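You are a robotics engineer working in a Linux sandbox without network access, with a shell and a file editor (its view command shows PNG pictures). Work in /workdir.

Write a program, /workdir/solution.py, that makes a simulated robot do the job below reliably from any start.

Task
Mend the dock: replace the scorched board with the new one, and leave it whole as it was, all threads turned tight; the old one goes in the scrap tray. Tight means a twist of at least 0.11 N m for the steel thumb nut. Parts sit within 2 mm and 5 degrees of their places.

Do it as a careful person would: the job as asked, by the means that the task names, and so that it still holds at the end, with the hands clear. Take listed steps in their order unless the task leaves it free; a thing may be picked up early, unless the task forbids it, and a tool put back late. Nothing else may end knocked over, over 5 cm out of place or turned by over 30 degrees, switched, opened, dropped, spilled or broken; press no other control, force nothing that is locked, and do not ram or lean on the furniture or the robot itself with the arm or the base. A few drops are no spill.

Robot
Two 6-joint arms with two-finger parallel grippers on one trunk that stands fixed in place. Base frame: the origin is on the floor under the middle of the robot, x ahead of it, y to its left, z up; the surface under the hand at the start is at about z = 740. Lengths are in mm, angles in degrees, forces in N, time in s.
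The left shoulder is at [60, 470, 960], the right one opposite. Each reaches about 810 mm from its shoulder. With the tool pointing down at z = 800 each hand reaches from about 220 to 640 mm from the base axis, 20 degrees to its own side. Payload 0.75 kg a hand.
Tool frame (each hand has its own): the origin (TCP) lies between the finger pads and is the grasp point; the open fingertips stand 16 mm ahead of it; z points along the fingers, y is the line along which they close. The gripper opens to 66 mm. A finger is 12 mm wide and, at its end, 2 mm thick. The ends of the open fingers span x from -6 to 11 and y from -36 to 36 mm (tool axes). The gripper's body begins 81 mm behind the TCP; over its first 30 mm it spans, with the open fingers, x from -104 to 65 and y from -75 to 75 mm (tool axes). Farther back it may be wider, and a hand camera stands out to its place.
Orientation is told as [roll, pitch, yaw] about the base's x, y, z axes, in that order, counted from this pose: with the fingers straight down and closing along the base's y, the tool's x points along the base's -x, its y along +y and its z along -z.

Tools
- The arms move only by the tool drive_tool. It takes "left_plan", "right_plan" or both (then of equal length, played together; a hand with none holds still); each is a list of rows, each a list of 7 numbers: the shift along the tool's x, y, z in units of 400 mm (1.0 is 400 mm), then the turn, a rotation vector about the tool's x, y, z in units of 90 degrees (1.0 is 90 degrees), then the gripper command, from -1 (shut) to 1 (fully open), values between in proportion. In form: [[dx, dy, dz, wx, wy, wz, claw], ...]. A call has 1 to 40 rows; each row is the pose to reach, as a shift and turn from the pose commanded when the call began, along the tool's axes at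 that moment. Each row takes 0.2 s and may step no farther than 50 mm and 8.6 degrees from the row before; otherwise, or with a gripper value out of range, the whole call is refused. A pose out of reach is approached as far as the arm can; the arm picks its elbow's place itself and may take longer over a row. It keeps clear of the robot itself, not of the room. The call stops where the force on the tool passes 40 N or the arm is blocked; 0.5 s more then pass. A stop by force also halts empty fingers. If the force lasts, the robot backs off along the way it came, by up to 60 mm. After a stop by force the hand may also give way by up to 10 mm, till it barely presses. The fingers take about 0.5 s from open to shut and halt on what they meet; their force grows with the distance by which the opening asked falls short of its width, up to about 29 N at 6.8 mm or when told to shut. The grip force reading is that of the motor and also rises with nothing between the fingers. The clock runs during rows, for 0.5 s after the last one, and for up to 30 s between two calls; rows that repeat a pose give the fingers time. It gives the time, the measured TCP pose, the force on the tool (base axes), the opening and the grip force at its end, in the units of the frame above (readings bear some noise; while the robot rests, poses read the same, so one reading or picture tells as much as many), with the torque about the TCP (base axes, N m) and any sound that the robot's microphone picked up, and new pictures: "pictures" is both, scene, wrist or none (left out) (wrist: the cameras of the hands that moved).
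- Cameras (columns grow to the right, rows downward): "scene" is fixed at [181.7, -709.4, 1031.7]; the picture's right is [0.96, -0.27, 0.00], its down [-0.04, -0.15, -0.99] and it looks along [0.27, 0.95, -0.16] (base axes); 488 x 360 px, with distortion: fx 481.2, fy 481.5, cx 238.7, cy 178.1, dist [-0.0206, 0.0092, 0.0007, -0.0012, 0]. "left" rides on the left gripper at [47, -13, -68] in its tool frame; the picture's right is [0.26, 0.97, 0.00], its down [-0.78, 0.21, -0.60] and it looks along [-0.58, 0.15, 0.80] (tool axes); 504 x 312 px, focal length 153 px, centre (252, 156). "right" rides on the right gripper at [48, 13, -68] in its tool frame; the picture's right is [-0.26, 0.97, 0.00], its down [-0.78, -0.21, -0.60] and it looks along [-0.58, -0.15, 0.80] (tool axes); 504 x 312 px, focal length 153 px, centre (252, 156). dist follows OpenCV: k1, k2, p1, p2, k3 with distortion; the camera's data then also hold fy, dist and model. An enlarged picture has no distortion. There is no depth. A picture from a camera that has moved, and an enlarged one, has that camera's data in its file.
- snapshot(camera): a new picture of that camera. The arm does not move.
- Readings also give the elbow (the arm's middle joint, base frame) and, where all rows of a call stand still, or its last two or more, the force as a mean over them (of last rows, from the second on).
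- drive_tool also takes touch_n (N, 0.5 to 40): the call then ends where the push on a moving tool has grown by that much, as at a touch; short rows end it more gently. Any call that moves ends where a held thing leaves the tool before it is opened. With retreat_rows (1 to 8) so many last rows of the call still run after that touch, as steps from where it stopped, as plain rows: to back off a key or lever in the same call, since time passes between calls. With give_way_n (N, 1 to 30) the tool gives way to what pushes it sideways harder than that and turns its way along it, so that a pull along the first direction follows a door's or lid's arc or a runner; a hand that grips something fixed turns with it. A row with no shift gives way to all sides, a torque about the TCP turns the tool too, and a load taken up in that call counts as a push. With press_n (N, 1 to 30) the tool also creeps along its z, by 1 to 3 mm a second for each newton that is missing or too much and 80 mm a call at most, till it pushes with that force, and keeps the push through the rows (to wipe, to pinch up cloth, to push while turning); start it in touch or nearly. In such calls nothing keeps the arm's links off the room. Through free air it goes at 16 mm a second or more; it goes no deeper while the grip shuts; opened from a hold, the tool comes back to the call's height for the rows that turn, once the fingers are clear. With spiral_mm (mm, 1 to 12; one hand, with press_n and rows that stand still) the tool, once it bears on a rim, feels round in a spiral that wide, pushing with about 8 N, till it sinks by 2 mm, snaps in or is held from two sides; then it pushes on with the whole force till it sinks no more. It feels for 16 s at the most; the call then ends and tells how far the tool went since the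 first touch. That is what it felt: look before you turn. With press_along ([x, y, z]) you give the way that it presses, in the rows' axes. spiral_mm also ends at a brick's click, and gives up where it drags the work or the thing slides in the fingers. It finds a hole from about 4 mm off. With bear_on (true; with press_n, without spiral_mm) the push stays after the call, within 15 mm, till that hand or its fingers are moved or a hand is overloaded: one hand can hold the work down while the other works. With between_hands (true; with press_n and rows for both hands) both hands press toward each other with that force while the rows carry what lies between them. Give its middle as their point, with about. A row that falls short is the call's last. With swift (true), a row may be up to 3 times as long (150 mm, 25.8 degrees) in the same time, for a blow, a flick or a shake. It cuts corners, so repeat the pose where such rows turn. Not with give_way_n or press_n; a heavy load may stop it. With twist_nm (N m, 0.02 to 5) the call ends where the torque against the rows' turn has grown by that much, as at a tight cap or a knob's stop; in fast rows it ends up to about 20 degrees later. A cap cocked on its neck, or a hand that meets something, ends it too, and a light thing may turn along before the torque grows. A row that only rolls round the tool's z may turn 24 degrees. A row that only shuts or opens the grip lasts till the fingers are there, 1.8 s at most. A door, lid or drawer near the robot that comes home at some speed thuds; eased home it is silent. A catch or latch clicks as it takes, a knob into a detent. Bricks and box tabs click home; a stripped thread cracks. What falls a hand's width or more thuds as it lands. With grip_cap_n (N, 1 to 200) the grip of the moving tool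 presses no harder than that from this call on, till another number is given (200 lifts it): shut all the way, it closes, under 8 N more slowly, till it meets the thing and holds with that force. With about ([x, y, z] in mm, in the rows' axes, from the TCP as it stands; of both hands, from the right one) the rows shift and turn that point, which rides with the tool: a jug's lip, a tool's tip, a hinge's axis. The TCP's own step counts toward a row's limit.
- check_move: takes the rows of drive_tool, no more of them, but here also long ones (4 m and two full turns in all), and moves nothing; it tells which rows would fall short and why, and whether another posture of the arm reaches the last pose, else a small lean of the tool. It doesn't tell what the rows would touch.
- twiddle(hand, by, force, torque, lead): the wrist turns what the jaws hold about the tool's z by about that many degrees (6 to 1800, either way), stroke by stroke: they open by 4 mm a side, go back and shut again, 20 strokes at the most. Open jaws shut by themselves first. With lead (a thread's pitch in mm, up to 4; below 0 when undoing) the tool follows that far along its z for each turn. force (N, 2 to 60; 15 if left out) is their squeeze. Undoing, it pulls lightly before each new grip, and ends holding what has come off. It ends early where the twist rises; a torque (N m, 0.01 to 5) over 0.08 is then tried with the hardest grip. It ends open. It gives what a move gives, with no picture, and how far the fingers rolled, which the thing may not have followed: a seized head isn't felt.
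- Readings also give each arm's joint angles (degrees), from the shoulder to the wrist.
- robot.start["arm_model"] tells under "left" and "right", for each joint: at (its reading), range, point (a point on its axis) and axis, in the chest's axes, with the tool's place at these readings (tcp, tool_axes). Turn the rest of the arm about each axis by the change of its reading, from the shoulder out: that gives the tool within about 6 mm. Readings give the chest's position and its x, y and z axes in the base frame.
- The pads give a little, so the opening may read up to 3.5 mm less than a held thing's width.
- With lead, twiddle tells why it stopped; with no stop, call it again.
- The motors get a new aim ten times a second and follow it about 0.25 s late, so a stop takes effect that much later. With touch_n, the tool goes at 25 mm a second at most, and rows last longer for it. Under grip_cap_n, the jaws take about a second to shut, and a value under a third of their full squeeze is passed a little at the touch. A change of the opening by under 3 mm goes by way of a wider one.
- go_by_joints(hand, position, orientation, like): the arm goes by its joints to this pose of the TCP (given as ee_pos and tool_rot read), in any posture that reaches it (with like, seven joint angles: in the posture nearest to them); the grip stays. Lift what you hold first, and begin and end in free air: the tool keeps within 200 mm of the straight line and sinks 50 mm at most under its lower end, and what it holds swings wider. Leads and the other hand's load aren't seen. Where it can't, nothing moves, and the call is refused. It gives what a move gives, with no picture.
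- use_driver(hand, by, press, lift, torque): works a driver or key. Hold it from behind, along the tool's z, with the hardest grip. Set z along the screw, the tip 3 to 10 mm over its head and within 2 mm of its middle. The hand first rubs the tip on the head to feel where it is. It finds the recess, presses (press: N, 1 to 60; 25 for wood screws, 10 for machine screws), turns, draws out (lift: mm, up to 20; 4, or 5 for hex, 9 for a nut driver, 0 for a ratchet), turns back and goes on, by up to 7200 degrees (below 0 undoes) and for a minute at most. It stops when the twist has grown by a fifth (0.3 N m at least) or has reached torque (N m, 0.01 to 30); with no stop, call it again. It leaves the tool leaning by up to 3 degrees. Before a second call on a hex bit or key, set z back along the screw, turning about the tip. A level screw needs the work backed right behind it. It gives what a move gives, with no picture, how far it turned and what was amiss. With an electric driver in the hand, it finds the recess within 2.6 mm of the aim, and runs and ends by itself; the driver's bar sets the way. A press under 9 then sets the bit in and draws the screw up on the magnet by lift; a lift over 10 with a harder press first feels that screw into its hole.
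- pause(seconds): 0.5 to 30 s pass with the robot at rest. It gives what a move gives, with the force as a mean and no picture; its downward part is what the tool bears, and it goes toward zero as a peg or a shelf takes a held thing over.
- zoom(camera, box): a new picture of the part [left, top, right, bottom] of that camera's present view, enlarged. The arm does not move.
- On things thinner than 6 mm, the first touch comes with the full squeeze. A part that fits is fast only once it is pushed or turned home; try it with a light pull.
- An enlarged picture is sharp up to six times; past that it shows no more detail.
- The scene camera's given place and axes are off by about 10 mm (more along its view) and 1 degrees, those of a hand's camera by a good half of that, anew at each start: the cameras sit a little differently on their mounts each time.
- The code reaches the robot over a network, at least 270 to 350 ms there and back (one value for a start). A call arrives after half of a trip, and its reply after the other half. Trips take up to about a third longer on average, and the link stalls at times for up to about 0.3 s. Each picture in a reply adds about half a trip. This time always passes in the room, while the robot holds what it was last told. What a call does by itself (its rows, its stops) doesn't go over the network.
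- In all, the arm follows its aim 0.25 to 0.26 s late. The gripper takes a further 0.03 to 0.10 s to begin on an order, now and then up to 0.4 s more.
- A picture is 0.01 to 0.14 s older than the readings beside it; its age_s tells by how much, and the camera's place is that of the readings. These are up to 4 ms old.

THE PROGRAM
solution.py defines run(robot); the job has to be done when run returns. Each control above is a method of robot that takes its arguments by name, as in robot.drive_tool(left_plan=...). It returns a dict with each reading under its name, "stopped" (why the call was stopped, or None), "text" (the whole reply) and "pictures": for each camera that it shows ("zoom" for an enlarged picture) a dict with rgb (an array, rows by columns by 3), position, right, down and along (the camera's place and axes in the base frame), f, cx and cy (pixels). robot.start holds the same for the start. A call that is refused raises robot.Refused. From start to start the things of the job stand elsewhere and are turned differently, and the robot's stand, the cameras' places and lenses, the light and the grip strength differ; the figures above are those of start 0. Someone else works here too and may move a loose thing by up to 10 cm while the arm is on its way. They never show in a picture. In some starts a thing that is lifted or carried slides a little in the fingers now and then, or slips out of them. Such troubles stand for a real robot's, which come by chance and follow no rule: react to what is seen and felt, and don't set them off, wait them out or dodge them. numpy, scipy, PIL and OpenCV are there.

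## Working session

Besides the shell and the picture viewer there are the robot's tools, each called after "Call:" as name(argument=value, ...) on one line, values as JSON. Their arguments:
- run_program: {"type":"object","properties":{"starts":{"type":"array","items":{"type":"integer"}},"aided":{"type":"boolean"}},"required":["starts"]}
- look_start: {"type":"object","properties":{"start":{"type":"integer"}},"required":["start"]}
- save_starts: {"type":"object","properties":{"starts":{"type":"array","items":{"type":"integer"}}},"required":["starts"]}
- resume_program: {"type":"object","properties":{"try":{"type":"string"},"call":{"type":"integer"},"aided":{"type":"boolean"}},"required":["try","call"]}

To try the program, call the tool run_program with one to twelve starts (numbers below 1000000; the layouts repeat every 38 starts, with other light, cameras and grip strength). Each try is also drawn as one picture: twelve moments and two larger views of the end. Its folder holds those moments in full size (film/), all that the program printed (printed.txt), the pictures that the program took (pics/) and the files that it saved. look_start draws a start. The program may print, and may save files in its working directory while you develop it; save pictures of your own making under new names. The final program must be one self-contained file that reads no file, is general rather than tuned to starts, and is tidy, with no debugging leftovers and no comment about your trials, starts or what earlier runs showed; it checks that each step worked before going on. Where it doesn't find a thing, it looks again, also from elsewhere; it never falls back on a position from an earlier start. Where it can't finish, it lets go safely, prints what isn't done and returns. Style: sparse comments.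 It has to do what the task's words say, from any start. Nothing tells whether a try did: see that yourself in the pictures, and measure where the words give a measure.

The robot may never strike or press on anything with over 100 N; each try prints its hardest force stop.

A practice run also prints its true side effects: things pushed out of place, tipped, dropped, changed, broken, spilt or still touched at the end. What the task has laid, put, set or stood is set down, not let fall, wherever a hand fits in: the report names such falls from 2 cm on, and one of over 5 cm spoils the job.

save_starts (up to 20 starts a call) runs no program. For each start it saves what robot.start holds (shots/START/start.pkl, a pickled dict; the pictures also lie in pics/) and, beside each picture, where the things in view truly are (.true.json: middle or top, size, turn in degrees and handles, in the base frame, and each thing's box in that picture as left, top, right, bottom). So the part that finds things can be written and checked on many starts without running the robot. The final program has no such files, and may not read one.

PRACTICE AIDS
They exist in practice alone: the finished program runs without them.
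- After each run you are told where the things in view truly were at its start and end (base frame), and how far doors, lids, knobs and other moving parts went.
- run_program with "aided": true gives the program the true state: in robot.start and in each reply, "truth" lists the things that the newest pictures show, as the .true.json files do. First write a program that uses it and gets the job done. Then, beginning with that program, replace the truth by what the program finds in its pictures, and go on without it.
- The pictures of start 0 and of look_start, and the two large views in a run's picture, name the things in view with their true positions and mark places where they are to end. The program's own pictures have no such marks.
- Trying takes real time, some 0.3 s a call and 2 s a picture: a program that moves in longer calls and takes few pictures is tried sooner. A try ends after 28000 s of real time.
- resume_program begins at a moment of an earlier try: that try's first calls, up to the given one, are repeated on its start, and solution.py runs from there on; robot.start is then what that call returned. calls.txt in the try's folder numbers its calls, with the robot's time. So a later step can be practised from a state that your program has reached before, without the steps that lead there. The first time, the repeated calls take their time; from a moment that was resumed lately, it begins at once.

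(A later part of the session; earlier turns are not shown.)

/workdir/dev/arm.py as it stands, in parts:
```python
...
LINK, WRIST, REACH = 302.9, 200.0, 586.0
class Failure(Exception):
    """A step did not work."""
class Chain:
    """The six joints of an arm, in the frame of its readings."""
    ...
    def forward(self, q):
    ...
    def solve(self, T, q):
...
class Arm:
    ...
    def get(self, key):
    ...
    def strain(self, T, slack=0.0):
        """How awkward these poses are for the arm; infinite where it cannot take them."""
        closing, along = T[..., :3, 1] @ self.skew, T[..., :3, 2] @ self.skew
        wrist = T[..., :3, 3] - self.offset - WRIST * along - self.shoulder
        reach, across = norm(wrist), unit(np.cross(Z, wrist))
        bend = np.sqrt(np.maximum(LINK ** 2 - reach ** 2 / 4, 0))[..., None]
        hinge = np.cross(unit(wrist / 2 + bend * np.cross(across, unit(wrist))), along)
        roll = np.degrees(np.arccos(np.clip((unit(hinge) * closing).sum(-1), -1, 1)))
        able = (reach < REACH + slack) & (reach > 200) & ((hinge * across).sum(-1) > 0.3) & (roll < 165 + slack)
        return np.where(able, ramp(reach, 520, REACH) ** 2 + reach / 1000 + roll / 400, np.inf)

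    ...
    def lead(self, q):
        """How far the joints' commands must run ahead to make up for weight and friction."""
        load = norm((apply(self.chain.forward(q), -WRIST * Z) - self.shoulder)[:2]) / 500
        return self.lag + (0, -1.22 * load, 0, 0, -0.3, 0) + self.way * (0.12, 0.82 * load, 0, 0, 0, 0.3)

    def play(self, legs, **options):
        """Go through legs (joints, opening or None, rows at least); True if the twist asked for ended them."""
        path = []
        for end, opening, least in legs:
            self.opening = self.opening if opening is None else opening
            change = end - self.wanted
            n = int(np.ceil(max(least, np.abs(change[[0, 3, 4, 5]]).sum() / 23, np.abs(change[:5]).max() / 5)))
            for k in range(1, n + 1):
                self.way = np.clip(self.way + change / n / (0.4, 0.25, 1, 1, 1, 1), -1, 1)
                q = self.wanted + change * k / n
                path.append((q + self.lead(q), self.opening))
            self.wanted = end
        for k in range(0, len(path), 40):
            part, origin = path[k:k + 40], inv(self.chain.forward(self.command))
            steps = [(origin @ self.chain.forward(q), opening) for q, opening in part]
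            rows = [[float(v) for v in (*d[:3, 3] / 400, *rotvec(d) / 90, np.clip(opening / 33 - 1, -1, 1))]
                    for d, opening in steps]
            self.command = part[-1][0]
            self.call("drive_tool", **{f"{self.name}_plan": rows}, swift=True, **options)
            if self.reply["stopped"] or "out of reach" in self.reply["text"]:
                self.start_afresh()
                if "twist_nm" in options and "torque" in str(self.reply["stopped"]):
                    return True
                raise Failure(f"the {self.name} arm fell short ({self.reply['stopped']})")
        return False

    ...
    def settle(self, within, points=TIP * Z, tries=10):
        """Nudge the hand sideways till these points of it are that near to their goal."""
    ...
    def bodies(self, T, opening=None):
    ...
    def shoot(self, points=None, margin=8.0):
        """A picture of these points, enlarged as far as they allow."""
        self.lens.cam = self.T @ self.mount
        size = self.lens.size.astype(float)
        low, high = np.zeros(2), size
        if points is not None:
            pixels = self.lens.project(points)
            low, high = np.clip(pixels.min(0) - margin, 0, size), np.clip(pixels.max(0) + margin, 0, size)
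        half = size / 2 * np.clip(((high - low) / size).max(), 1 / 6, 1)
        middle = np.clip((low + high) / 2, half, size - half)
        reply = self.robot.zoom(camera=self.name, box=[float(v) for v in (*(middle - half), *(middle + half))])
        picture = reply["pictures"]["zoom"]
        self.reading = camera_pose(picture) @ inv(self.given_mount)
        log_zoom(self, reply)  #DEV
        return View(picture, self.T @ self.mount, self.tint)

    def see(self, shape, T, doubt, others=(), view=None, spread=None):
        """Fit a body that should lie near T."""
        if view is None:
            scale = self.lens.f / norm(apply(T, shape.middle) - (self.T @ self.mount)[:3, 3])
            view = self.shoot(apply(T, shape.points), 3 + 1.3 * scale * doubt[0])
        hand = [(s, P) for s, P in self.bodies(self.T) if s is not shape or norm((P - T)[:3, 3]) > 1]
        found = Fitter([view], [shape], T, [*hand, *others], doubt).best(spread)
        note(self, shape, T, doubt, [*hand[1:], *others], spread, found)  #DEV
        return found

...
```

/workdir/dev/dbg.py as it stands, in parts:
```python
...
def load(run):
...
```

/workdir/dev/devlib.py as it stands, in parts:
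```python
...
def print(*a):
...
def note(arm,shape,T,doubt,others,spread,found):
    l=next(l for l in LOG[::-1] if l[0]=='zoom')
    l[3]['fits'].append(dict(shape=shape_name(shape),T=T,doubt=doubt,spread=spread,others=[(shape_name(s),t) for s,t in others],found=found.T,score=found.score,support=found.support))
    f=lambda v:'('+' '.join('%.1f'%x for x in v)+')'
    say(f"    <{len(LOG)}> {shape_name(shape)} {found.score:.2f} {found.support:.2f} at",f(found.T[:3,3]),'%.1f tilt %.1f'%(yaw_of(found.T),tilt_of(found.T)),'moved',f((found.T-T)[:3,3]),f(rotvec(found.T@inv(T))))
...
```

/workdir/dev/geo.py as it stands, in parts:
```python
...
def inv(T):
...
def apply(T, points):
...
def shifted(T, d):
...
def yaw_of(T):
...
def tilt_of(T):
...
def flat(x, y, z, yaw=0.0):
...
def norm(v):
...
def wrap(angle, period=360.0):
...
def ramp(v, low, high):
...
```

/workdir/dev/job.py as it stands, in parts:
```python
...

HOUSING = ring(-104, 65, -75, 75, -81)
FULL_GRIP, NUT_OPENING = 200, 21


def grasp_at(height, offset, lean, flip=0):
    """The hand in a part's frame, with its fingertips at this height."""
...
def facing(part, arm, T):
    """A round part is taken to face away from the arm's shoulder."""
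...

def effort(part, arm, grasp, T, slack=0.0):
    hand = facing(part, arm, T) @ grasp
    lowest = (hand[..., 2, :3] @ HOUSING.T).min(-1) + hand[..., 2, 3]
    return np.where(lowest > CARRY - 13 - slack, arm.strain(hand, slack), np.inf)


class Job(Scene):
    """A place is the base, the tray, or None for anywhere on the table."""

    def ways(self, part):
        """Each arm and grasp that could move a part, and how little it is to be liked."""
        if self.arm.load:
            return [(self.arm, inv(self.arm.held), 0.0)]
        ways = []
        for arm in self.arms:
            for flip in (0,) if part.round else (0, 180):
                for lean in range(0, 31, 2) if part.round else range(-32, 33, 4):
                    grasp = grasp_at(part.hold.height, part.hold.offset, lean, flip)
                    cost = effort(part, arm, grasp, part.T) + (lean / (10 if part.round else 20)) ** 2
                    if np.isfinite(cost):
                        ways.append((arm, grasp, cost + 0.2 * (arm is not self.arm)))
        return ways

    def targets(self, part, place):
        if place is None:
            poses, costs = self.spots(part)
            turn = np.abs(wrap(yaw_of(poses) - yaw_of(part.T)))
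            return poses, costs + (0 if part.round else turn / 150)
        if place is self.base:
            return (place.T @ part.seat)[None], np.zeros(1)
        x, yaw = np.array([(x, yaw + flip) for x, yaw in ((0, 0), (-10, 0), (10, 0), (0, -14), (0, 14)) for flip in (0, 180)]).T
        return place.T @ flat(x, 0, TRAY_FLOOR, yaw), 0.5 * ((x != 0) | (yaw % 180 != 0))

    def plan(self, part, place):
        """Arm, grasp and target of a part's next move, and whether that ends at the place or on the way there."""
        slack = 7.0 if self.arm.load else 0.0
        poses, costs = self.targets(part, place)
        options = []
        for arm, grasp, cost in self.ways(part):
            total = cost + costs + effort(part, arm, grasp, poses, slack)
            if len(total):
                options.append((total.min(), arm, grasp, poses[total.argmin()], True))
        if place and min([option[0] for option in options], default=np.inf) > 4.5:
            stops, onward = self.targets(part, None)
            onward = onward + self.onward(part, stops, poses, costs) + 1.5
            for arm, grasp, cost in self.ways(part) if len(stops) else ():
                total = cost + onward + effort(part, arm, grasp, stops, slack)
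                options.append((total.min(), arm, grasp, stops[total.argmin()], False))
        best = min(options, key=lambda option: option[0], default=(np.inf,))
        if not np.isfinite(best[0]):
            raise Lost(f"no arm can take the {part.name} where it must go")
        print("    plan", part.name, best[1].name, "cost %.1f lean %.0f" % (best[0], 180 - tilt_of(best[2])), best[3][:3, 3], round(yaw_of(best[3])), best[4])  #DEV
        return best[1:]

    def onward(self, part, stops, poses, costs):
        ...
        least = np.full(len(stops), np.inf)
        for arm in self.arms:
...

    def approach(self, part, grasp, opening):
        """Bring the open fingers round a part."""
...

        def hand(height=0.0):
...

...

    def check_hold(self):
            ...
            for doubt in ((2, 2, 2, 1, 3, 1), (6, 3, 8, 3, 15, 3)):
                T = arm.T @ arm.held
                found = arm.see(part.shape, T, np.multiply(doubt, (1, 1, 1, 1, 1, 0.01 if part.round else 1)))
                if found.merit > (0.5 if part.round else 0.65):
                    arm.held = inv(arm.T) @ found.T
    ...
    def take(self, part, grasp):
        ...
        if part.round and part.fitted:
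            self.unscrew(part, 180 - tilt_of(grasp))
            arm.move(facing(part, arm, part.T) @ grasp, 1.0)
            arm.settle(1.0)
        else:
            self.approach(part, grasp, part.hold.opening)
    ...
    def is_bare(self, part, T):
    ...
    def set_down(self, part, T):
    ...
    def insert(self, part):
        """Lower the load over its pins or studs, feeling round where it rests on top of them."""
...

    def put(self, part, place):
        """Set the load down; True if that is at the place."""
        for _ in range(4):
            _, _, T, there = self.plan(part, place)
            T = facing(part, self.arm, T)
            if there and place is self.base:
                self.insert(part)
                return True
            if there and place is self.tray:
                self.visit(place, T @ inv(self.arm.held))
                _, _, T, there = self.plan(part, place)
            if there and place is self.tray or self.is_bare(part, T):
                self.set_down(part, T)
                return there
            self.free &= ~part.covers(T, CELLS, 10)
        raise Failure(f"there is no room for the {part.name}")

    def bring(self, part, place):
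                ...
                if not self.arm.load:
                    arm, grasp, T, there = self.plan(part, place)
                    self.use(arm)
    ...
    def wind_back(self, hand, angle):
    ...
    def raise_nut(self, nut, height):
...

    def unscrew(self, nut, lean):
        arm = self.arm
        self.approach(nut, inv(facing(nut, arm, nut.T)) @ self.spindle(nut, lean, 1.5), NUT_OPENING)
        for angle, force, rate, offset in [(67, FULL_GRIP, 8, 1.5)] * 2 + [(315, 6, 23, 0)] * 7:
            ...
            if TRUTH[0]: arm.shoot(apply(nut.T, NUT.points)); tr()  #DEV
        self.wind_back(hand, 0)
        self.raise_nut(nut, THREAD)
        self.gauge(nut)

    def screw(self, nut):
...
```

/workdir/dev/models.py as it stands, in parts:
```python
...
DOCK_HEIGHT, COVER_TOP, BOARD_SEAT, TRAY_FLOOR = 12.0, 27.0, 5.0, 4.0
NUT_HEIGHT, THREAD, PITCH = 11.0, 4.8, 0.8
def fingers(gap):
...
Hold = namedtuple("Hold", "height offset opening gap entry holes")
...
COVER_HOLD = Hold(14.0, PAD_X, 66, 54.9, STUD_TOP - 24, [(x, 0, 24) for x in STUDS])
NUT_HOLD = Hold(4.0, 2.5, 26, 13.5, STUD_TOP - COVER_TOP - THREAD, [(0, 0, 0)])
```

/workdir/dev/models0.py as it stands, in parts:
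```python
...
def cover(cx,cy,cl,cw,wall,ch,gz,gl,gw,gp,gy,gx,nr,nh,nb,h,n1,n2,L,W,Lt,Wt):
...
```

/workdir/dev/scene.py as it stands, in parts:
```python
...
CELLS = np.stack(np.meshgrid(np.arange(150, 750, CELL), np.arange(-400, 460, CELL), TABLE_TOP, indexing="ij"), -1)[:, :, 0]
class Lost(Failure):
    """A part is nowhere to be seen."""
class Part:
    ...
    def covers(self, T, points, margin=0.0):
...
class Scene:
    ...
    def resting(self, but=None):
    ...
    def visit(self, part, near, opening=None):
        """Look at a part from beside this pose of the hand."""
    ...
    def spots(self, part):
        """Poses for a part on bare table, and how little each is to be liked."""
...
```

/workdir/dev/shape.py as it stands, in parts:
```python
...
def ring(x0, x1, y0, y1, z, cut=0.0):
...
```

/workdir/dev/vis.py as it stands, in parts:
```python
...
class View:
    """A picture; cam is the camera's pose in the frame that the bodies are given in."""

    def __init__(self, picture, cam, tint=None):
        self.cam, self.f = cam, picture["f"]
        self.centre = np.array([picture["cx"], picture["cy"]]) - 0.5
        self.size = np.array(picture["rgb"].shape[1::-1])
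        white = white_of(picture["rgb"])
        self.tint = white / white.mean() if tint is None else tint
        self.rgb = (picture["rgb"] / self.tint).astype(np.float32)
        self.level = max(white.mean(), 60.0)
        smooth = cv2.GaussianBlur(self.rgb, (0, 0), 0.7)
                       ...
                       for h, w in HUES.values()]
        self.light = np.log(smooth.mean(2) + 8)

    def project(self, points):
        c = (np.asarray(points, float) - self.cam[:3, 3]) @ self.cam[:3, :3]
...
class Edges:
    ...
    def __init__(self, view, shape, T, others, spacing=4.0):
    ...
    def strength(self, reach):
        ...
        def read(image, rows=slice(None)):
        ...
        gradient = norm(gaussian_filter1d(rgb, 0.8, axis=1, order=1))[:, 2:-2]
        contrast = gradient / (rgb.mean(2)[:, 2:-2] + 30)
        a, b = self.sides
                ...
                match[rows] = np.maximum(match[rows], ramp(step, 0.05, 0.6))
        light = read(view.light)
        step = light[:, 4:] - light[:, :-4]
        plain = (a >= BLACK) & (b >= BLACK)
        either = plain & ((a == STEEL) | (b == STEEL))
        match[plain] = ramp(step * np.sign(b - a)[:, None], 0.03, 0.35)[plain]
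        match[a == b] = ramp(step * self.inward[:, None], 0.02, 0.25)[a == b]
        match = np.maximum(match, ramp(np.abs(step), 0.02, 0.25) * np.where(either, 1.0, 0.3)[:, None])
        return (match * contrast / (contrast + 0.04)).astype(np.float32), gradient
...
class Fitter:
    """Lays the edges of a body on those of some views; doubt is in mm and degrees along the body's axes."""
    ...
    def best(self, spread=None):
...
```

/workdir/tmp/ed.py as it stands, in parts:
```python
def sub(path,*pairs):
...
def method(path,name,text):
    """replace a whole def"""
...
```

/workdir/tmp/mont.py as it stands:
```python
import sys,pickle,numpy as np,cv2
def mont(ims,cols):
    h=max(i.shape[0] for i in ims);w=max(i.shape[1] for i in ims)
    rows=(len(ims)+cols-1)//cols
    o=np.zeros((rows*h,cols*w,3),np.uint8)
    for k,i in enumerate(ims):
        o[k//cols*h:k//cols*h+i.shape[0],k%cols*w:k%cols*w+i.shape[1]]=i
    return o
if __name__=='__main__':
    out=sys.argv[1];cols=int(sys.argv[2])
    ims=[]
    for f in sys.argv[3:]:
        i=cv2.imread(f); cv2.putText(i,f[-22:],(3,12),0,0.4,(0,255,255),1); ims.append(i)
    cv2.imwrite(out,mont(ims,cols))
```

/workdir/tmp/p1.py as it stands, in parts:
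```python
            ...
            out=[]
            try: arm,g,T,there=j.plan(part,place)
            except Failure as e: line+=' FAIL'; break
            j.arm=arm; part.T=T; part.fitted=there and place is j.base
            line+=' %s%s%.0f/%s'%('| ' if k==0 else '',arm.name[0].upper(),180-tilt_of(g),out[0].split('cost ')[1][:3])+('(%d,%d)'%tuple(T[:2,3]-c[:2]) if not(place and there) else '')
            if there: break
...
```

```bash
cd /workdir/dev; cat > ../tmp/l2.py <<'E'
import sys; sys.path.insert(0,'/workdir/dev')
from dbg import *
from scene import *
def data(run):
    L=pickle.load(open(f'../runs/{run}/log.pkl','rb')); st=pickle.load(open(glob.glob(f'../runs/{run}/state_*')[0],'rb'))['start']
    C={n:Chain(st,n) for n in ('left','right')}
    out=[]
    for i,l in enumerate(L):
        if l[0] not in('drive_tool','go_by_joints'): continue
        d=l[6]; c=C[l[1]]; q=c.solve(d['reading'],d['wanted'])
        out.append(dict(i=i+1,arm=l[1],q=q,raw=np.delete(l[3][l[1]+'_joint angles'],2),c=c,load=norm((apply(c.forward(q), -WRIST * Z) - c.points[1])[:2]),F=np.array(l[3][l[1]+'_contact_force']),**d))
    return out
if __name__=='__main__':
    D=data(sys.argv[1]); a,b=int(sys.argv[2]),int(sys.argv[3]); prev={}
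    for d in D:
        p=prev.get(d['arm'],d); prev[d['arm']]=d; k=[1,2,4]
        if a<=d['i']<=b: print(d['i'],d['arm'][0],'%.0f'%d['load'],'dcmd',(d['command']-p['command'])[k],'dq',(d['q']-p['q'])[k],'q-cmd',(d['q']-d['command'])[k],'raw-q',(d['raw']-d['q'])[k].round(1))
E
python3 ../tmp/l2.py 025_start0 47 66;  python3 ../tmp/l2.py 025_start0 94 135; python3 ../tmp/f.py 025_start9 3 1 98 99 106 111 123 124
```

```text
48 l 545 dcmd [ 36.48 -25.46 -13.8 ] dq [ 34.56 -23.55 -14.24] q-cmd [-0.11  1.71 -0.47] raw-q [-0.  -0.1  0. ]
50 l 555 dcmd [ 3.45 -3.32 -0.34] dq [ 3.6  -3.62 -0.13] q-cmd [ 0.03  1.41 -0.27] raw-q [-0. -0. -0.]
51 l 556 dcmd [ 0.7   0.63 -1.33] dq [ 0.82 -0.23 -1.08] q-cmd [ 0.15  0.55 -0.02] raw-q [-0.1  0.1 -0. ]
54 l 556 dcmd [ 0.51  0.12 -0.73] dq [ 0.65  0.25 -0.5 ] q-cmd [0.29 0.67 0.21] raw-q [ 0.  -0.1  0.1]
55 l 557 dcmd [ 0.2  0.2 -0.7] dq [ 0.41 -0.23 -0.49] q-cmd [0.5  0.24 0.43] raw-q [-0.1  0.2 -0.1]
57 l 557 dcmd [ 0.12 -0.01 -0.11] dq [-0.01  0.18 -0.27] q-cmd [0.38 0.43 0.26] raw-q [ 0.  -0.  -0.1]
58 l 557 dcmd [ 0.78  0.43 -1.25] dq [ 0.84  0.08 -1.22] q-cmd [0.44 0.08 0.29] raw-q [-0.  0.  0.]
59 l 556 dcmd [ 0.4   0.15 -0.33] dq [ 0.13  0.63 -0.78] q-cmd [ 0.17  0.56 -0.16] raw-q [ 0. -0.  0.]
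60 l 557 dcmd [-0.91  0.    0.  ] dq [ 0.05 -0.09  0.16] q-cmd [ 1.14  0.47 -0.  ] raw-q [-0.  -0.   0.1]
61 l 556 dcmd [ 0. -0.  0.] dq [-0.1   0.21 -0.15] q-cmd [ 1.04  0.68 -0.15] raw-q [-0.  -0.   0.1]
63 l 557 dcmd [-0.  0. -0.] dq [ 0.02 -0.22  0.15] q-cmd [1.06 0.45 0.  ] raw-q [-0.  -0.   0.1]
64 l 556 dcmd [ 0.09 -0.   -0.07] dq [-0.12  0.13  0.13] q-cmd [0.85 0.58 0.21] raw-q [-0. -0.  0.]
66 l 556 dcmd [-1.27  0.73 -0.37] dq [ 0.05  0.32 -0.35] q-cmd [2.17 0.17 0.23] raw-q [-0.1  0.   0.1]
94 l 555 dcmd [ 0.  0. -0.] dq [ 0.04  0.1  -0.49] q-cmd [ 1.02  0.65 -0.38] raw-q [-0. -0. -0.]
95 l 555 dcmd [-0.1   0.    0.16] dq [-0.01  0.    0.11] q-cmd [ 1.11  0.65 -0.44] raw-q [-0. -0. -0.]
98 l 557 dcmd [ 1.37 -1.4   1.05] dq [ 0.59 -0.92  1.03] q-cmd [ 0.33  1.13 -0.46] raw-q [ 0.   0.1 -0.1]
99 l 558 dcmd [-1.    0.   -0.21] dq [-0.   -0.43  0.33] q-cmd [1.33 0.7  0.09] raw-q [0. 0. 0.]
100 l 558 dcmd [ 0.    0.   -0.18] dq [ 0.05 -0.21  0.06] q-cmd [1.37 0.49 0.32] raw-q [-0.   0.1 -0. ]
101 l 558 dcmd [0. 0. 0.] dq [-0.03 -0.03 -0.04] q-cmd [1.34 0.46 0.28] raw-q [-0.  0. -0.]
102 l 558 dcmd [ 0.19 -0.2   0.1 ] dq [ 0.04 -0.08  0.04] q-cmd [1.19 0.58 0.23] raw-q [-0.1  0.1 -0. ]
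103 l 558 dcmd [-2.7  -1.15  2.93] dq [-1.63 -0.75  2.37] q-cmd [ 2.27  0.97 -0.33] raw-q [-0.   0.1 -0. ]
105 l 413 dcmd [-26.13  49.51 -22.83] dq [-26.76  48.52 -22.22] q-cmd [ 1.64 -0.02  0.27] raw-q [ 0. -0.  0.]
107 l 412 dcmd [0. 0. 0.] dq [-0.04  0.19 -0.15] q-cmd [1.6  0.18 0.12] raw-q [-0.  -0.   0.1]
108 l 412 dcmd [ 6.53  1.18 -6.35] dq [ 5.16  1.2  -6.54] q-cmd [ 0.23  0.19 -0.07] raw-q [ 0.  -0.  -0.1]
111 l 412 dcmd [ 1.12 -0.09 -0.77] dq [ 0.99  0.12 -0.9 ] q-cmd [ 0.1   0.39 -0.2 ] raw-q [ 0.  -0.   0.1]
112 l 412 dcmd [ 1.1   0.06 -1.19] dq [ 1.17 -0.01 -1.16] q-cmd [ 0.18  0.32 -0.16] raw-q [-0.   0.1 -0. ]
113 l 412 dcmd [ 0.27  0.01 -0.28] dq [ 0.25 -0.05 -0.2 ] q-cmd [ 0.15  0.26 -0.08] raw-q [-0.1  0.1 -0. ]
114 l 412 dcmd [ 0.27  0.01 -0.28] dq [ 0.31  0.1  -0.41] q-cmd [ 0.19  0.35 -0.21] raw-q [-0.  0. -0.]
115 l 412 dcmd [ 0.27  0.   -0.28] dq [ 0.26  0.04 -0.3 ] q-cmd [ 0.18  0.39 -0.22] raw-q [-0.1 -0.  -0. ]
116 l 412 dcmd [ 0.28  0.   -0.28] dq [ 0.29  0.   -0.29] q-cmd [ 0.19  0.39 -0.24] raw-q [-0.1  0.1 -0.1]
117 l 412 dcmd [ 0.28 -0.   -0.28] dq [ 0.27  0.04 -0.31] q-cmd [ 0.18  0.43 -0.28] raw-q [-0.  0. -0.]
118 l 412 dcmd [ 0.28 -0.   -0.27] dq [ 0.02  0.06 -0.18] q-cmd [-0.08  0.49 -0.18] raw-q [-0. -0.  0.]
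119 l 412 dcmd [-0.84  0.    0.16] dq [-0.02  0.    0.23] q-cmd [ 0.74  0.49 -0.11] raw-q [-0. -0.  0.]
120 l 412 dcmd [0. 0. 0.] dq [ 0.08 -0.12  0.14] q-cmd [0.82 0.37 0.02] raw-q [-0.1  0.1 -0.1]
121 l 411 dcmd [-4.19 -0.17  3.68] dq [-3.3   0.12  3.07] q-cmd [ 1.71  0.66 -0.58] raw-q [-0. -0.  0.]
123 l 411 dcmd [-5.71 -1.37  7.08] dq [-5.63 -1.21  7.3 ] q-cmd [ 1.8   0.82 -0.36] raw-q [ 0.   0.1 -0.1]
124 l 531 dcmd [ 19.97 -38.38  24.27] dq [ 18.63 -38.53  24.54] q-cmd [ 0.47  0.67 -0.08] raw-q [-0.   0.   0.1]
126 l 490 dcmd [-8.7  16.53 -9.5 ] dq [-6.97 15.65 -9.14] q-cmd [ 2.21 -0.21  0.28] raw-q [-0.   0.1 -0. ]
127 l 488 dcmd [ 2.52  0.47 -1.38] dq [ 0.6   0.84 -1.65] q-cmd [0.28 0.17 0.01] raw-q [ 0.1 -0.1  0. ]
130 l 489 dcmd [ 0.62  0.1  -0.75] dq [ 0.68  0.05 -0.73] q-cmd [0.34 0.12 0.03] raw-q [-0.   0.1 -0. ]
131 l 489 dcmd [ 0.38  0.15 -0.48] dq [ 0.3   0.14 -0.44] q-cmd [0.26 0.1  0.07] raw-q [-0.   0.  -0.1]
133 l 489 dcmd [ 0.12  0.02 -0.14] dq [ 0.14  0.08 -0.21] q-cmd [0.27 0.16 0.  ] raw-q [-0.1  0.1  0. ]
134 l 488 dcmd [ 1.02  0.33 -1.31] dq [ 1.    0.46 -1.55] q-cmd [ 0.25  0.3  -0.24] raw-q [-0.1  0.1 -0. ]
135 l 488 dcmd [ 0.39  0.11 -0.48] dq [ 0.34  0.12 -0.46] q-cmd [ 0.2   0.3  -0.22] raw-q [-0.1  0.1 -0.1]
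```

View /workdir/tmp/a.png

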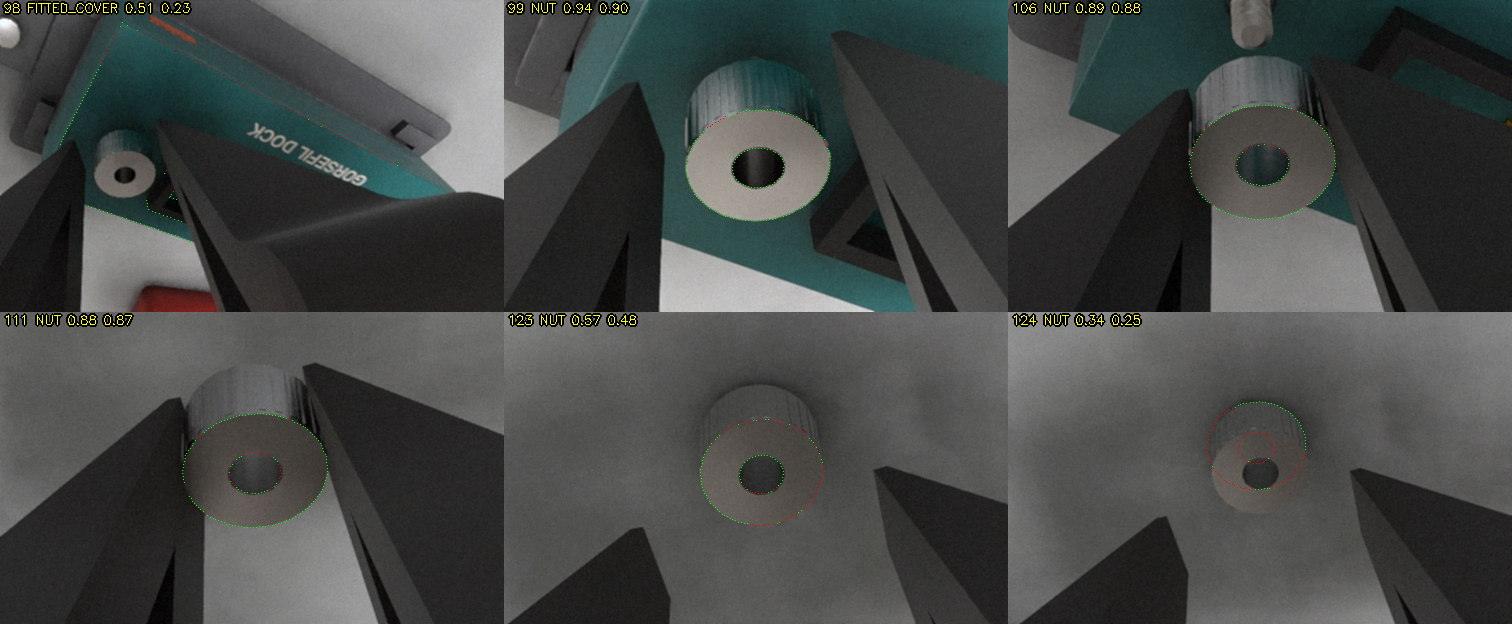

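```bash
cd /workdir/dev; cat > ../tmp/l3.py <<'E'
import sys; sys.path.insert(0,'/workdir/tmp')
from l2 import *
from scipy.optimize import least_squares
A=[]
for run in sys.argv[1:]:
    D=data(run)
    for name in ('right','left'):
        d=[x for x in D if x['arm']==name and abs(x['F'][2])<5][2:]
        if len(d)<25: continue
        e=np.array([x['q']-x['command'] for x in d]); w=np.array([x['way'] for x in d]); load=np.array([x['load'] for x in d])/500
        o=[]
        for j in range(6):
            M=np.c_[load,w[:,j]*load] if j==1 else np.c_[np.ones(len(d)),w[:,j]]
            r=least_squares(lambda p:M@p-e[:,j],[0,0],loss='soft_l1',f_scale=.2); o.append('%5.2f %5.2f s%.2f'%(*r.x,np.median(abs(r.fun))*1.5))
        print(run,name[0],len(d),' | '.join(o))
E
python3 ../tmp/l3.py 025_start0 025_start9; python3 ../tmp/f.py 025_start9 1 2.5 98
```

```text
025_start0 r 25 -0.04  0.04 s0.18 |  1.15 -0.90 s0.15 |  0.58 -0.42 s0.23 |  0.02 -0.15 s0.18 | -0.04 -0.18 s0.28 | -0.10 -0.20 s0.25
025_start0 l 111  0.01 -0.03 s0.15 |  1.06 -0.84 s0.15 |  0.58 -0.22 s0.17 | -0.03  0.04 s0.12 | -0.07 -0.05 s0.22 | -0.15 -0.20 s0.28
025_start9 r 69  0.08 -0.12 s0.05 |  1.07 -0.80 s0.31 |  0.43 -0.13 s0.30 |  0.00 -0.17 s0.09 |  0.07 -0.17 s0.17 |  0.16 -0.27 s0.31
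```

View /workdir/tmp/a.png

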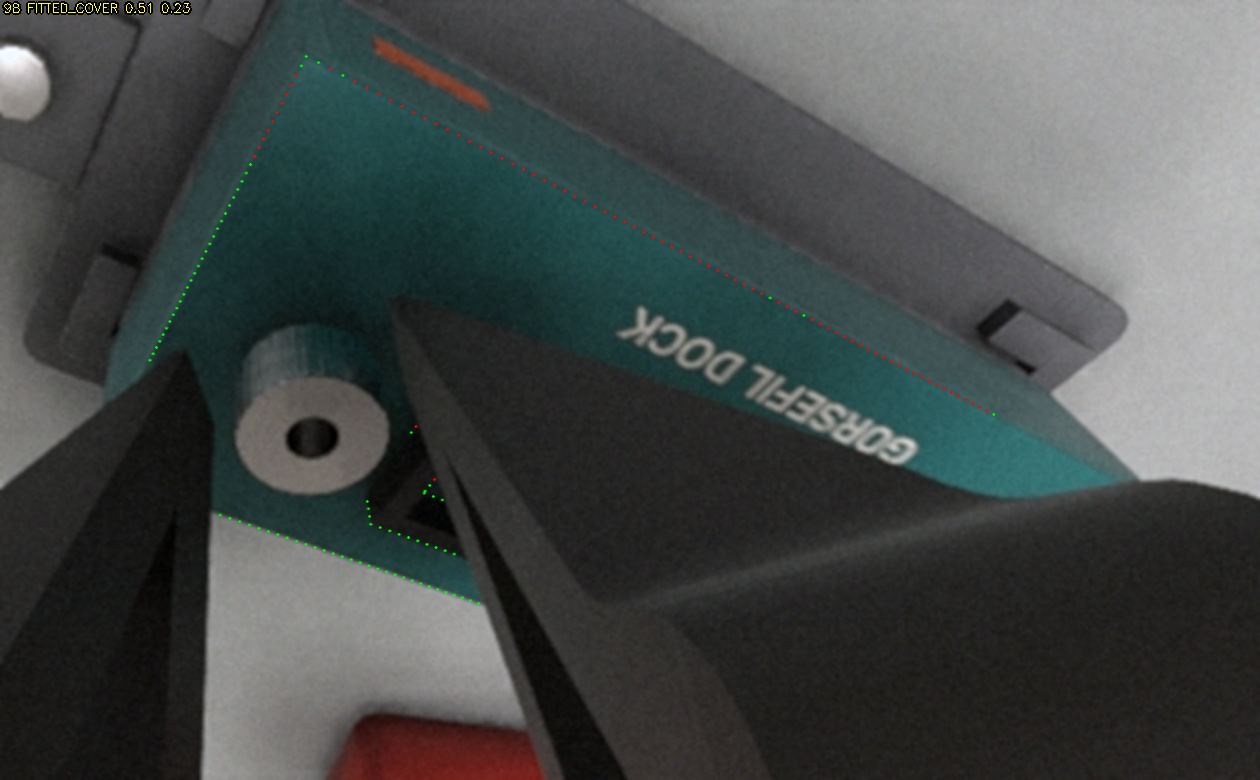

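```bash
cd /workdir/tmp; cp ../dev/vis.py vis_v2.py; python3 - <<'E'
from ed import *
sub('vis',
('''    def __init__(self, picture, cam, tint=None):
        self.cam, self.f = cam, picture["f"]
        self.centre = np.array([picture["cx"], picture["cy"]]) - 0.5
        self.size = np.array(picture["rgb"].shape[1::-1])
''','''    def __init__(self, picture, cam, tint=None, shrink=1):
        self.cam, self.f, self.gain = cam, picture["f"] / shrink, shrink
        self.centre = np.array([picture["cx"], picture["cy"]]) / shrink - 0.5
        self.size = np.array(picture["rgb"].shape[1::-1]) // shrink
'''),
('''        self.rgb = (picture["rgb"] / self.tint).astype(np.float32)
''','''        self.rgb = cv2.resize((picture["rgb"] / self.tint).astype(np.float32), None, fx=1 / shrink, fy=1 / shrink,
                              interpolation=cv2.INTER_AREA)
'''),
('''        self.light = np.log(smooth.mean(2) + 8)
''','''        self.light = np.log(smooth.mean(2) + 8)
        self.warmth = np.log((smooth[..., 0] + 25) / (smooth[..., 2] + 25))
'''),
('''        contrast = gradient / (rgb''','''        contrast = view.gain * gradient / (rgb'''),
('''        light = read(view.light)
        step = light[:, 4:] - light[:, :-4]
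''','''        light, warmth = read(view.light), read(view.warmth)
        step, hue_step = (view.gain * (v[:, 4:] - v[:, :-4]) for v in (light, warmth))
'''),
('''ramp(step * self.inward[:, None], 0.02, 0.25)[a == b]''','''ramp(step * self.inward[:, None] + 0.7 * np.abs(hue_step), 0.03, 0.25)[a == b]'''),
('''ramp(np.abs(step), 0.02, 0.25) * np.where''','''ramp(np.hypot(step, 0.7 * hue_step), 0.03, 0.25) * np.where'''),
)
sub('arm',
('''        return self.lag + (0, -1.22 * load, 0, 0, -0.3, 0) + self.way * (0.12, 0.82 * load, 0, 0, 0, 0.3)''',
'''        return self.lag + (0, -1.09 * load, -0.5, 0, 0, 0) + self.way * (0.1, 0.84 * load, 0.28, 0.1, 0.12, 0.25)'''),
('(0.4, 0.25, 1, 1, 1, 1)','(0.4, 0.25, 0.6, 1, 1, 1)'),
('''        return View(picture, self.T @ self.mount, self.tint)''','''        detail = 0 if points is None else picture["f"] / norm(np.mean(points, axis=0) - self.lens.cam[:3, 3])
        return View(picture, self.T @ self.mount, self.tint, 2 if detail > 4.5 and np.ptp(points, axis=0).max() < 30 else 1)'''),
('''        able = (reach < REACH + slack) & (reach > 200) & ((hinge * across).sum(-1) > 0.3) & (roll < 165 + slack)
''','''        trunk = np.minimum(norm(T[..., :2, 3]), norm((wrist + self.shoulder)[..., :2]))
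        able = (reach < REACH + slack) & (reach > 200) & (trunk > 250 - slack)
        able &= ((hinge * across).sum(-1) > 0.3) & (roll < 165 + slack)
'''),
('''        hand = [(s, P) for s, P in self.bodies(self.T) if s is not shape or norm((P - T)[:3, 3]) > 1]
''','''        hand = self.bodies(self.T)
        if in_hand:
            T = hand.pop()[1]
'''),
('others=(), view=None, spread=None):','others=(), view=None, spread=None, in_hand=False):'),
)
sub('job',('''                T = arm.T @ arm.held
                found = arm.see(part.shape, T, np.multiply(doubt, (1, 1, 1, 1, 1, 0.01 if part.round else 1)))
''','''                doubt = np.multiply(doubt, (1, 1, 1, 1, 1, 0.01 if part.round else 1))
                found = arm.see(part.shape, arm.T @ arm.held, doubt, in_hand=True)
'''))
sub('devlib',("spread=spread,others","spread=spread,gain=found.matches[0][0].view.gain if found.matches else 1,others"))
E
cat > reg.py <<'E'
import sys; sys.path.insert(0,'/workdir/dev')
from dbg import *
import models
from models import *
want=sys.argv[1].split(',')
rng=np.random.default_rng(0)
for run in sys.argv[2:]:
    L=load(run); out={}
    for i,l in enumerate(L):
        if l[0]!='zoom': continue
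        for f in l[3]['fits']:
            if f['shape'] not in want or f['spread'] is not None: continue
            s=getattr(models,f['shape']); cam=l[4]@l[3]['mount']
            k=2 if f['shape'] in('NUT','STUD','LOOSE_NUT') and l[2]['f']/norm(apply(f['T'],s.middle)-cam[:3,3])>4.5 else 1
            v=View(l[2],cam,l[3]['tint'],k)
            oth=[(fingers(l[3]['gap']),l[4])]+[(getattr(models,n),t) for n,t in f['others'] if hasattr(models,n) and not(n==f['shape'] and norm((t-f['T'])[:3,3])<4)]
            F=Fitter([v],[s],f['T'],oth,f['doubt']).best()
            d=cam[:3,0]*(1,1,0)*rng.choice([-1,1])*(f['doubt'][0]*1.5+(5 if k==2 else 15))
            N=Fitter([v],[s],shifted(f['T'],d),oth,f['doubt']).best()
            neg=N.merit if norm((N.T-F.T)[:3,3])>2 else 0
            out.setdefault(f['shape'],[]).append('%d:%.2f>%.2f%s/%.2f'%(i+1,(2*f['score']+f['support'])/3,F.merit,'[%.1f]'%norm((F.T-f['found'])[:3,3]) if norm((F.T-f['found'])[:3,3])>.4 else '',neg))
    for k,v in out.items(): print(run,k,*v)
E
python3 reg.py NUT,FITTED_COVER,COVER 025_start0 025_start9
```

```text
025_start0 FITTED_COVER 20:0.95>0.99/0.49 22:0.89>0.95/0.27 39:0.98>0.99/0.23 41:1.00>1.00/0.24 49:0.99>0.99/0.18 52:0.98>1.00/0.18 96:0.93>0.98/0.14 125:0.95>0.94/0.27 128:0.88>0.95/0.22 166:0.83>0.96/0.20 196:0.94>0.94/0.27 199:1.00>1.00/0.23 203:0.99>0.99/0.27
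025_start0 NUT 53:0.98>1.00[0.5]/0.35 56:0.94>0.98/0.23 97:0.82>0.98/0.48 104:0.89>0.98/0.51 109:0.00>0.97[1.3]/0.51 110:0.69>0.97/0.42 122:0.74>0.84/0.20 129:1.00>1.00[0.4]/0.32 132:0.91>0.98/0.27 167:0.89>0.96/0.36 174:0.56>0.89/0.35 179:0.00>0.89[1.2]/0.51 180:0.53>0.94[0.7]/0.00 192:0.95>1.00/0.16
025_start0 COVER 212:0.97>0.97/0.23
025_start9 FITTED_COVER 16:0.95>0.96/0.45 18:0.95>0.97/0.48 35:0.96>0.98/0.48 37:0.85>0.95/0.52 46:0.99>0.99/0.42 49:0.50>0.74[0.5]/0.12 98:0.42>0.71/0.36
025_start9 NUT 50:0.97>0.98/0.21 54:0.94>1.00/0.46 99:0.92>1.00/0.23 106:0.89>0.97/0.41 111:0.87>0.95/0.43 123:0.54>0.97/0.11 124:0.31>0.62[1.0]/0.15
```

```bash
cd /workdir/tmp; python3 - <<'E'
from ed import *
t=open('/workdir/dev/job.py').read()
a=t.index('def effort'); b=t.index('    def approach')
t=t[:a]+'''class Job(Scene):
    """A place is the base, the tray, or None for anywhere on the table."""

    def effort(self, part, arm, grasp, T, slack=0.0):
        """The arm's strain with the part at these poses; infinite where the hand's housing would meet something."""
        hand = facing(part, arm, T) @ grasp
        strain = arm.strain(hand, slack)
        if tilt_of(grasp) < 168 and np.isfinite(strain).any():
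            points = np.swapaxes(hand[..., :3, :3] @ HOUSING.T + hand[..., :3, 3:], -1, -2)
            for other in self.resting(part):
                low = points[..., 2] < other.T[2, 3] + other.size[2] + 14 - slack
                strain = np.where((low & other.covers(other.T, points, 35 - slack)).any(-1), np.inf, strain)
        return strain

    def grasps(self, part):
        """Each arm and grasp for a part, and how little its lean is to be liked."""
        for arm in self.arms:
            for flip in (0,) if part.round else (0, 180):
                for lean in range(0, 37, 2) if part.round else range(-24, 37, 4):
                    yield arm, grasp_at(part.hold.height, part.hold.offset, lean, flip), (lean / (10 if part.round else 20)) ** 2

    def targets(self, part, place):
        if place is None:
            poses, costs = self.spots(part)
            if part.round and self.cover.fitted and self.old.fitted:
                kept = self.plan(self.cover, None).target
                costs = costs + 5 * self.cover.covers(kept, poses[:, :3, 3], 55)
            return poses, costs + (0 if part.round else np.abs(wrap(yaw_of(poses) - yaw_of(part.T))) / 150)
        if place is self.base:
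            return (place.T @ part.seat)[None], np.zeros(1)
        x, yaw, flip = (v.ravel() for v in np.meshgrid((0, -8, 8), (0, -10, 10, -20, 20), (0, 180)))
        return place.T @ flat(x, 0, TRAY_FLOOR, yaw + flip), np.abs(x) / 20 + (yaw / 18) ** 2

    def plan(self, part, place):
        """A part's next move: to the place, or to a stop on the table from which another grasp gets it there."""
        if self.arm.load is part:
            ways, slack = [(self.arm, inv(self.arm.held), 0.0)], 8.0
        else:
            ways, slack = [(arm, grasp, cost + self.effort(part, arm, grasp, part.T) + 0.2 * (arm is not self.arm))
                           for arm, grasp, cost in self.grasps(part)], 0.0

        def moves(poses, costs, final):
            for arm, grasp, cost in ways:
                if np.isfinite(cost) and len(poses):
                    total = cost + costs + self.effort(part, arm, grasp, poses, slack if place and final else 0.0)
                    yield Move(total.min(), arm, grasp, facing(part, arm, poses[total.argmin()]), final)

        poses, costs = self.targets(part, place)
        options = [Move(np.inf, None, None, None, False), *moves(poses, costs, True)]
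        if place and min(move.cost for move in options) > 5:
            stops, stop_costs = self.targets(part, None)
            onward = np.full(len(stops), np.inf)
            for arm, grasp, cost in self.grasps(part):
                cost += (costs + self.effort(part, arm, grasp, poses)).min()
                if np.isfinite(cost):
                    onward = np.minimum(onward, cost + self.effort(part, arm, grasp, stops, -8.0))
            options += moves(stops, stop_costs + onward + 1, False)
        best = min(options, key=lambda move: move.cost)
        if best.arm is None:
            raise Lost(f"no arm can take the {part.name} where it must go")
        print("    plan", part.name, best.arm.name, "cost %.1f lean %.0f" % (best.cost, 180 - tilt_of(best.grasp)), best.target[:3, 3], round(yaw_of(best.target)), best.final)  #DEV
        return best

'''+t[b:]
open('/workdir/dev/job.py','w').write(t)
sub('job',('HOUSING = ring(-104, 65, -75, 75, -81)\n','HOUSING = np.array([(x, y, -81) for x in (-104, 65) for y in (-75, -25, 25, 75)] + [(52, 0, -58)], float)\n'),
('FULL_GRIP, NUT_OPENING = 200, 21\n','FULL_GRIP, NUT_OPENING = 200, 21\nMove = namedtuple("Move", "cost arm grasp target final")\n'),
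('''            self.unscrew(part, 180 - tilt_of(grasp))
            arm.move(facing(part, arm, part.T) @ grasp, 1.0)
            arm.settle(1.0)
''','''            self.unscrew(part, grasp)
'''),
('''    def unscrew(self, nut, lean):
        arm = self.arm
''','''    def unscrew(self, nut, grasp):
        arm, lean = self.arm, 180 - tilt_of(grasp)
'''),
('''        self.wind_back(hand, 0)
        self.raise_nut(nut, THREAD)
''','''        self.raise_nut(nut, THREAD)
        self.wind_back(facing(nut, arm, nut.T) @ grasp, 0)
'''),
('''                    arm, grasp, T, there = self.plan(part, place)''','''                    _, arm, grasp, T, there = self.plan(part, place)'''),
)
method('job','put','''
    def put(self, part, place):
        """Set the load down; True if that is at the place."""
        for _ in range(4):
            move = self.plan(part, place)
            if move.final and place is self.base:
                self.insert(part)
                return True
            if move.final and place is self.tray:
                self.visit(place, move.target @ move.grasp)
                move = self.plan(part, place)
            if move.final and place is self.tray or self.is_bare(part, move.target):
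                self.set_down(part, move.target)
                return move.final
            self.free &= ~part.covers(move.target, CELLS, 10)
        raise Failure(f"there is no room for the {part.name}")
''')
sub('models',('NUT_HOLD = Hold(4.0, 2.5','NUT_HOLD = Hold(3.5, 2.0'))
E
sed -i 's/try: arm,g,T,there/try: _,arm,g,T,there/; s/out\[0\].split/out[-1].split/' p1.py; cd ../dev; python3 build.py devlib job; cd ../tmp; python3 p1.py 1 5 8 9 11 15 17 19 21 22 28 29 31 34 35 37
```

```text
1 0.3s  | L6/3.1(-10,161) | L2/3.1(-154,177) | L8/2.1(-122,-47) | L12/2.3 | L8/1.7 | L8/1.6 | L2/0.9 | L6/2.2
5 0.5s  | L8/3.8(-90,-95) | L2/2.8(22,161) | L8/3.9(-106,129) | L8/1.7 | R0/6.8(-138,-175) L16/2.8 | L8/1.7 | L2/1.1 | L8/2.5
8 0.3s  | R2/1.8(-106,-41) | R14/4.8(-122,23) | R12/2.8(-10,-201) | R16/3.1 | R12/2.1 | R12/1.9 | R14/3.9 | R2/1.3
9 0.4s  | R2/1.8(-106,-41) | R14/4.3(-10,-169) | R12/2.6(-106,-185) | R20/12.(-90,135) L36/7.4 | R8/2.7 | R12/2.0 | R14/3.8 | R2/1.3
11 0.7s  | R0/1.6(-8,-169) | L6/2.8(-104,87) | R4/2.1(-104,-185) | L24/4.4 | R4/1.8 | R4/1.4 | L6/2.4 | R0/1.2
15 1.1s  | R2/1.8(-104,-43) | L4/1.9(-104,37) | R12/2.7(-104,-187) | L16/2.7 FAIL | R12/2.2 | L4/1.6 | R2/1.5
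17 0.7s  | R2/2.0(-120,-235) | L4/2.3(-72,149) | R12/3.9(8,-203) | R12/2.0 | R12/2.1 | R12/2.0 | L4/1.5 | R2/1.4
19 0.8s  | L14/4.9(-140,-79) | L6/3.1(-92,-47) | L12/5.2(-28,161) | L12/2.5 | R8/8.9(-108,-175) L24/3.9 | L12/2.4 | L6/1.8 | L14/4.0
21 0.4s  | L8/3.0(-138,-127) | L2/2.8(-154,-63) | L8/3.2(-138,113) | L8/1.5 | L8/1.5 | L8/1.5 | L2/1.1 | L8/2.5
22 0.2s  | R0/1.7(-8,-201) | L6/2.8(-104,119) | R4/2.1(-120,-9) | L24/4.8 | R4/1.5 | R4/1.4 | L6/2.4 | R0/1.1
28 0.3s  | L6/2.5(-90,145) | L2/2.0(-10,161) | L8/2.1(-122,17) | L12/2.5 | R0/5.1(-122,-143) L12/2.4 | L8/1.6 | L2/1.0 | L6/2.1
29 0.4s  | L4/1.8(-104,-95) | L0/1.8(-56,161) | L0/1.7(-120,33) | L4/1.3 | R8/6.7(-120,-191) L16/2.5 | L0/1.2 | L0/0.9 | L4/1.5
31 0.2s  | R12/4.1(-74,-157) | L4/2.7(-26,147) | L12/3.1(-122,99) | L16/3.0 | L4/3.5 | L12/2.2 | L4/1.4 | R12/3.7
34 0.3s  | R12/4.1(-10,-173) | L4/2.7(-26,147) | L12/2.7(-122,51) | L24/4.4 | R0/6.7(-122,-109) L16/2.8 | L12/2.2 | L4/1.4 | R12/3.7
35 0.2s  | R12/4.4(6,-173) | L4/2.7(-10,147) | L28/5.6(-106,-173) | L12/2.0 | L12/2.6 | L28/4.1 | L4/1.4 | R12/3.7
37 0.3s  | R0/1.5(-104,-41) | R6/2.5(-104,39) | R4/1.9(-104,-185) | L20/3.8 | R4/1.7 | R4/1.4 | R6/2.3 | R0/1.0
```

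```bash
cd /workdir/tmp; python3 - <<'E'
from ed import *
sub('job',('''                strain = np.where((low & other.covers(other.T, points, 35 - slack)).any(-1), np.inf, strain)
''','''                above = other.covers(other.T, points, (10 if other is self.base else 30) - slack)
                strain = np.where((low & above).any(-1), np.inf, strain)
'''))
E
cd ../dev; python3 build.py devlib job; cd ../tmp; python3 p1.py 9 15
```

```text
9 0.3s  | R2/1.8(-106,-41) | R14/4.3(-10,-169) | R12/2.6(-106,-185) | L36/8.2 | R8/2.7 | R12/2.0 | R14/3.8 | R2/1.3
15 0.4s  | R2/1.8(-104,-43) | L4/1.9(-104,37) | R12/2.7(-104,-187) | L16/2.7 | L28/8.3(-104,149) L12/2.3 | R12/2.2 | L4/1.6 | R2/1.5
```

Call:
run_program(starts=[0,9], aided=true)

```text
start 0: the program crashed; ended at 464 s after 284 calls; force stops 0; side effects: none; picture: runs/026_start0/film.png
truly, at the start (base frame, mm): new board middle [465.0, -90.0, 748.0], turned -156.0 degrees; dock cover middle [380.0, 45.0, 768.0], turned -90.0 degrees; steel thumb nut middle [380.0, 100.0, 784.0], turned -90.0 degrees; steel thumb nut middle [380.0, -5.0, 784.0], turned -90.0 degrees; scrap tray top [405.0, 204.0, 744.0], turned 13.0 degrees; scrap tray middle [405.0, 204.0, 750.0], turned 13.0 degrees; dock base middle [380.0, 45.0, 766.0], turned -90.0 degrees; dock leaflet middle [655.0, -64.0, 873.0], turned -95.0 degrees; middle frame middle [490.0, -480.0, 751.0], turned -92.0 degrees
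truly, at the end (base frame, mm): new board middle [460.0, -173.0, 748.0], turned -156.0 degrees; dock cover middle [264.0, 140.0, 756.0], turned -90.0 degrees; steel thumb nut middle [279.0, -34.0, 745.0], turned 24.0 degrees; steel thumb nut middle [264.0, 29.0, 745.0], turned 68.0 degrees; scorched board middle [407.0, 203.0, 752.0], turned 13.0 degrees; scrap tray top [405.0, 204.0, 744.0], turned 13.0 degrees; dock base middle [381.0, 45.0, 766.0], turned -90.0 degrees; dock leaflet middle [655.0, -64.0, 873.0], turned -95.0 degrees; scrap tray middle [405.0, 204.0, 750.0], turned 13.0 degrees
Trying again: the new board was not seen where it had been.
Traceback (most recent call last):
  File "solution.py", line 1435, in run
    step()
    ~~~~^^
  File "solution.py", line 1422, in <lambda>
    ("fit the new board", lambda: self.bring(self.new, self.base)),
                                  ~~~~~~~~~~^^^^^^^^^^^^^^^^^^^^^
  File "solution.py", line 1337, in bring
    self.take(part, grasp)
    ~~~~~~~~~^^^^^^^^^^^^^
  File "solution.py", line 1215, in take
    self.approach(part, grasp, part.hold.opening)
    ~~~~~~~~~~~~~^^^^^^^^^^^^^^^^^^^^^^^^^^^^^^^^
  File "solution.py", line 1187, in approach
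    self.sight(part, 1.5 * FINE, ROUGH)
    ~~~~~~~~~~^^^^^^^^^^^^^^^^^^^^^^^^^
  File "solution.py", line 906, in sight
    raise Failure(f"the {part.name} was not seen where it had been")
<run_path>.Failure: the new board was not seen where it had been

start 9: the program crashed; ended at 419 s after 244 calls; force stops 0; side effects: none; picture: runs/026_start9/film.png
truly, at the start (base frame, mm): new board middle [320.0, 12.0, 748.0], turned 143.0 degrees; dock cover middle [480.0, -55.0, 768.0], turned -90.0 degrees; steel thumb nut middle [480.0, 0.0, 784.0], turned -90.0 degrees; steel thumb nut middle [480.0, -105.0, 784.0], turned -90.0 degrees; scrap tray top [609.0, 37.0, 744.0], turned -77.0 degrees; dock base middle [480.0, -55.0, 766.0], turned -90.0 degrees; scrap tray middle [609.0, 37.0, 750.0], turned -77.0 degrees
truly, at the end (base frame, mm): new board middle [320.0, 12.0, 748.0], turned 143.0 degrees; dock cover middle [357.0, -159.0, 756.0], turned -89.0 degrees; steel thumb nut middle [390.0, -289.0, 745.0], turned 30.0 degrees; steel thumb nut middle [454.0, -224.0, 745.0], turned 77.0 degrees; scorched board middle [480.0, -55.0, 765.0], turned -90.0 degrees; scrap tray top [609.0, 37.0, 744.0], turned -77.0 degrees; dock base middle [480.0, -55.0, 766.0], turned -90.0 degrees; scrap tray middle [609.0, 37.0, 750.0], turned -77.0 degrees
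Traceback (most recent call last):
  File "solution.py", line 1435, in run
    step()
    ~~~~^^
  File "solution.py", line 1421, in <lambda>
    ("put the scorched board in the tray", lambda: self.bring(self.old, self.tray)),
                                                   ~~~~~~~~~~^^^^^^^^^^^^^^^^^^^^^
  File "solution.py", line 1330, in bring
    _, arm, grasp, T, there = self.plan(part, place)
                              ~~~~~~~~~^^^^^^^^^^^^^
  File "solution.py", line 1171, in plan
    raise Lost(f"no arm can take the {part.name} where it must go")
<run_path>.Lost: no arm can take the scorched board where it must go
```

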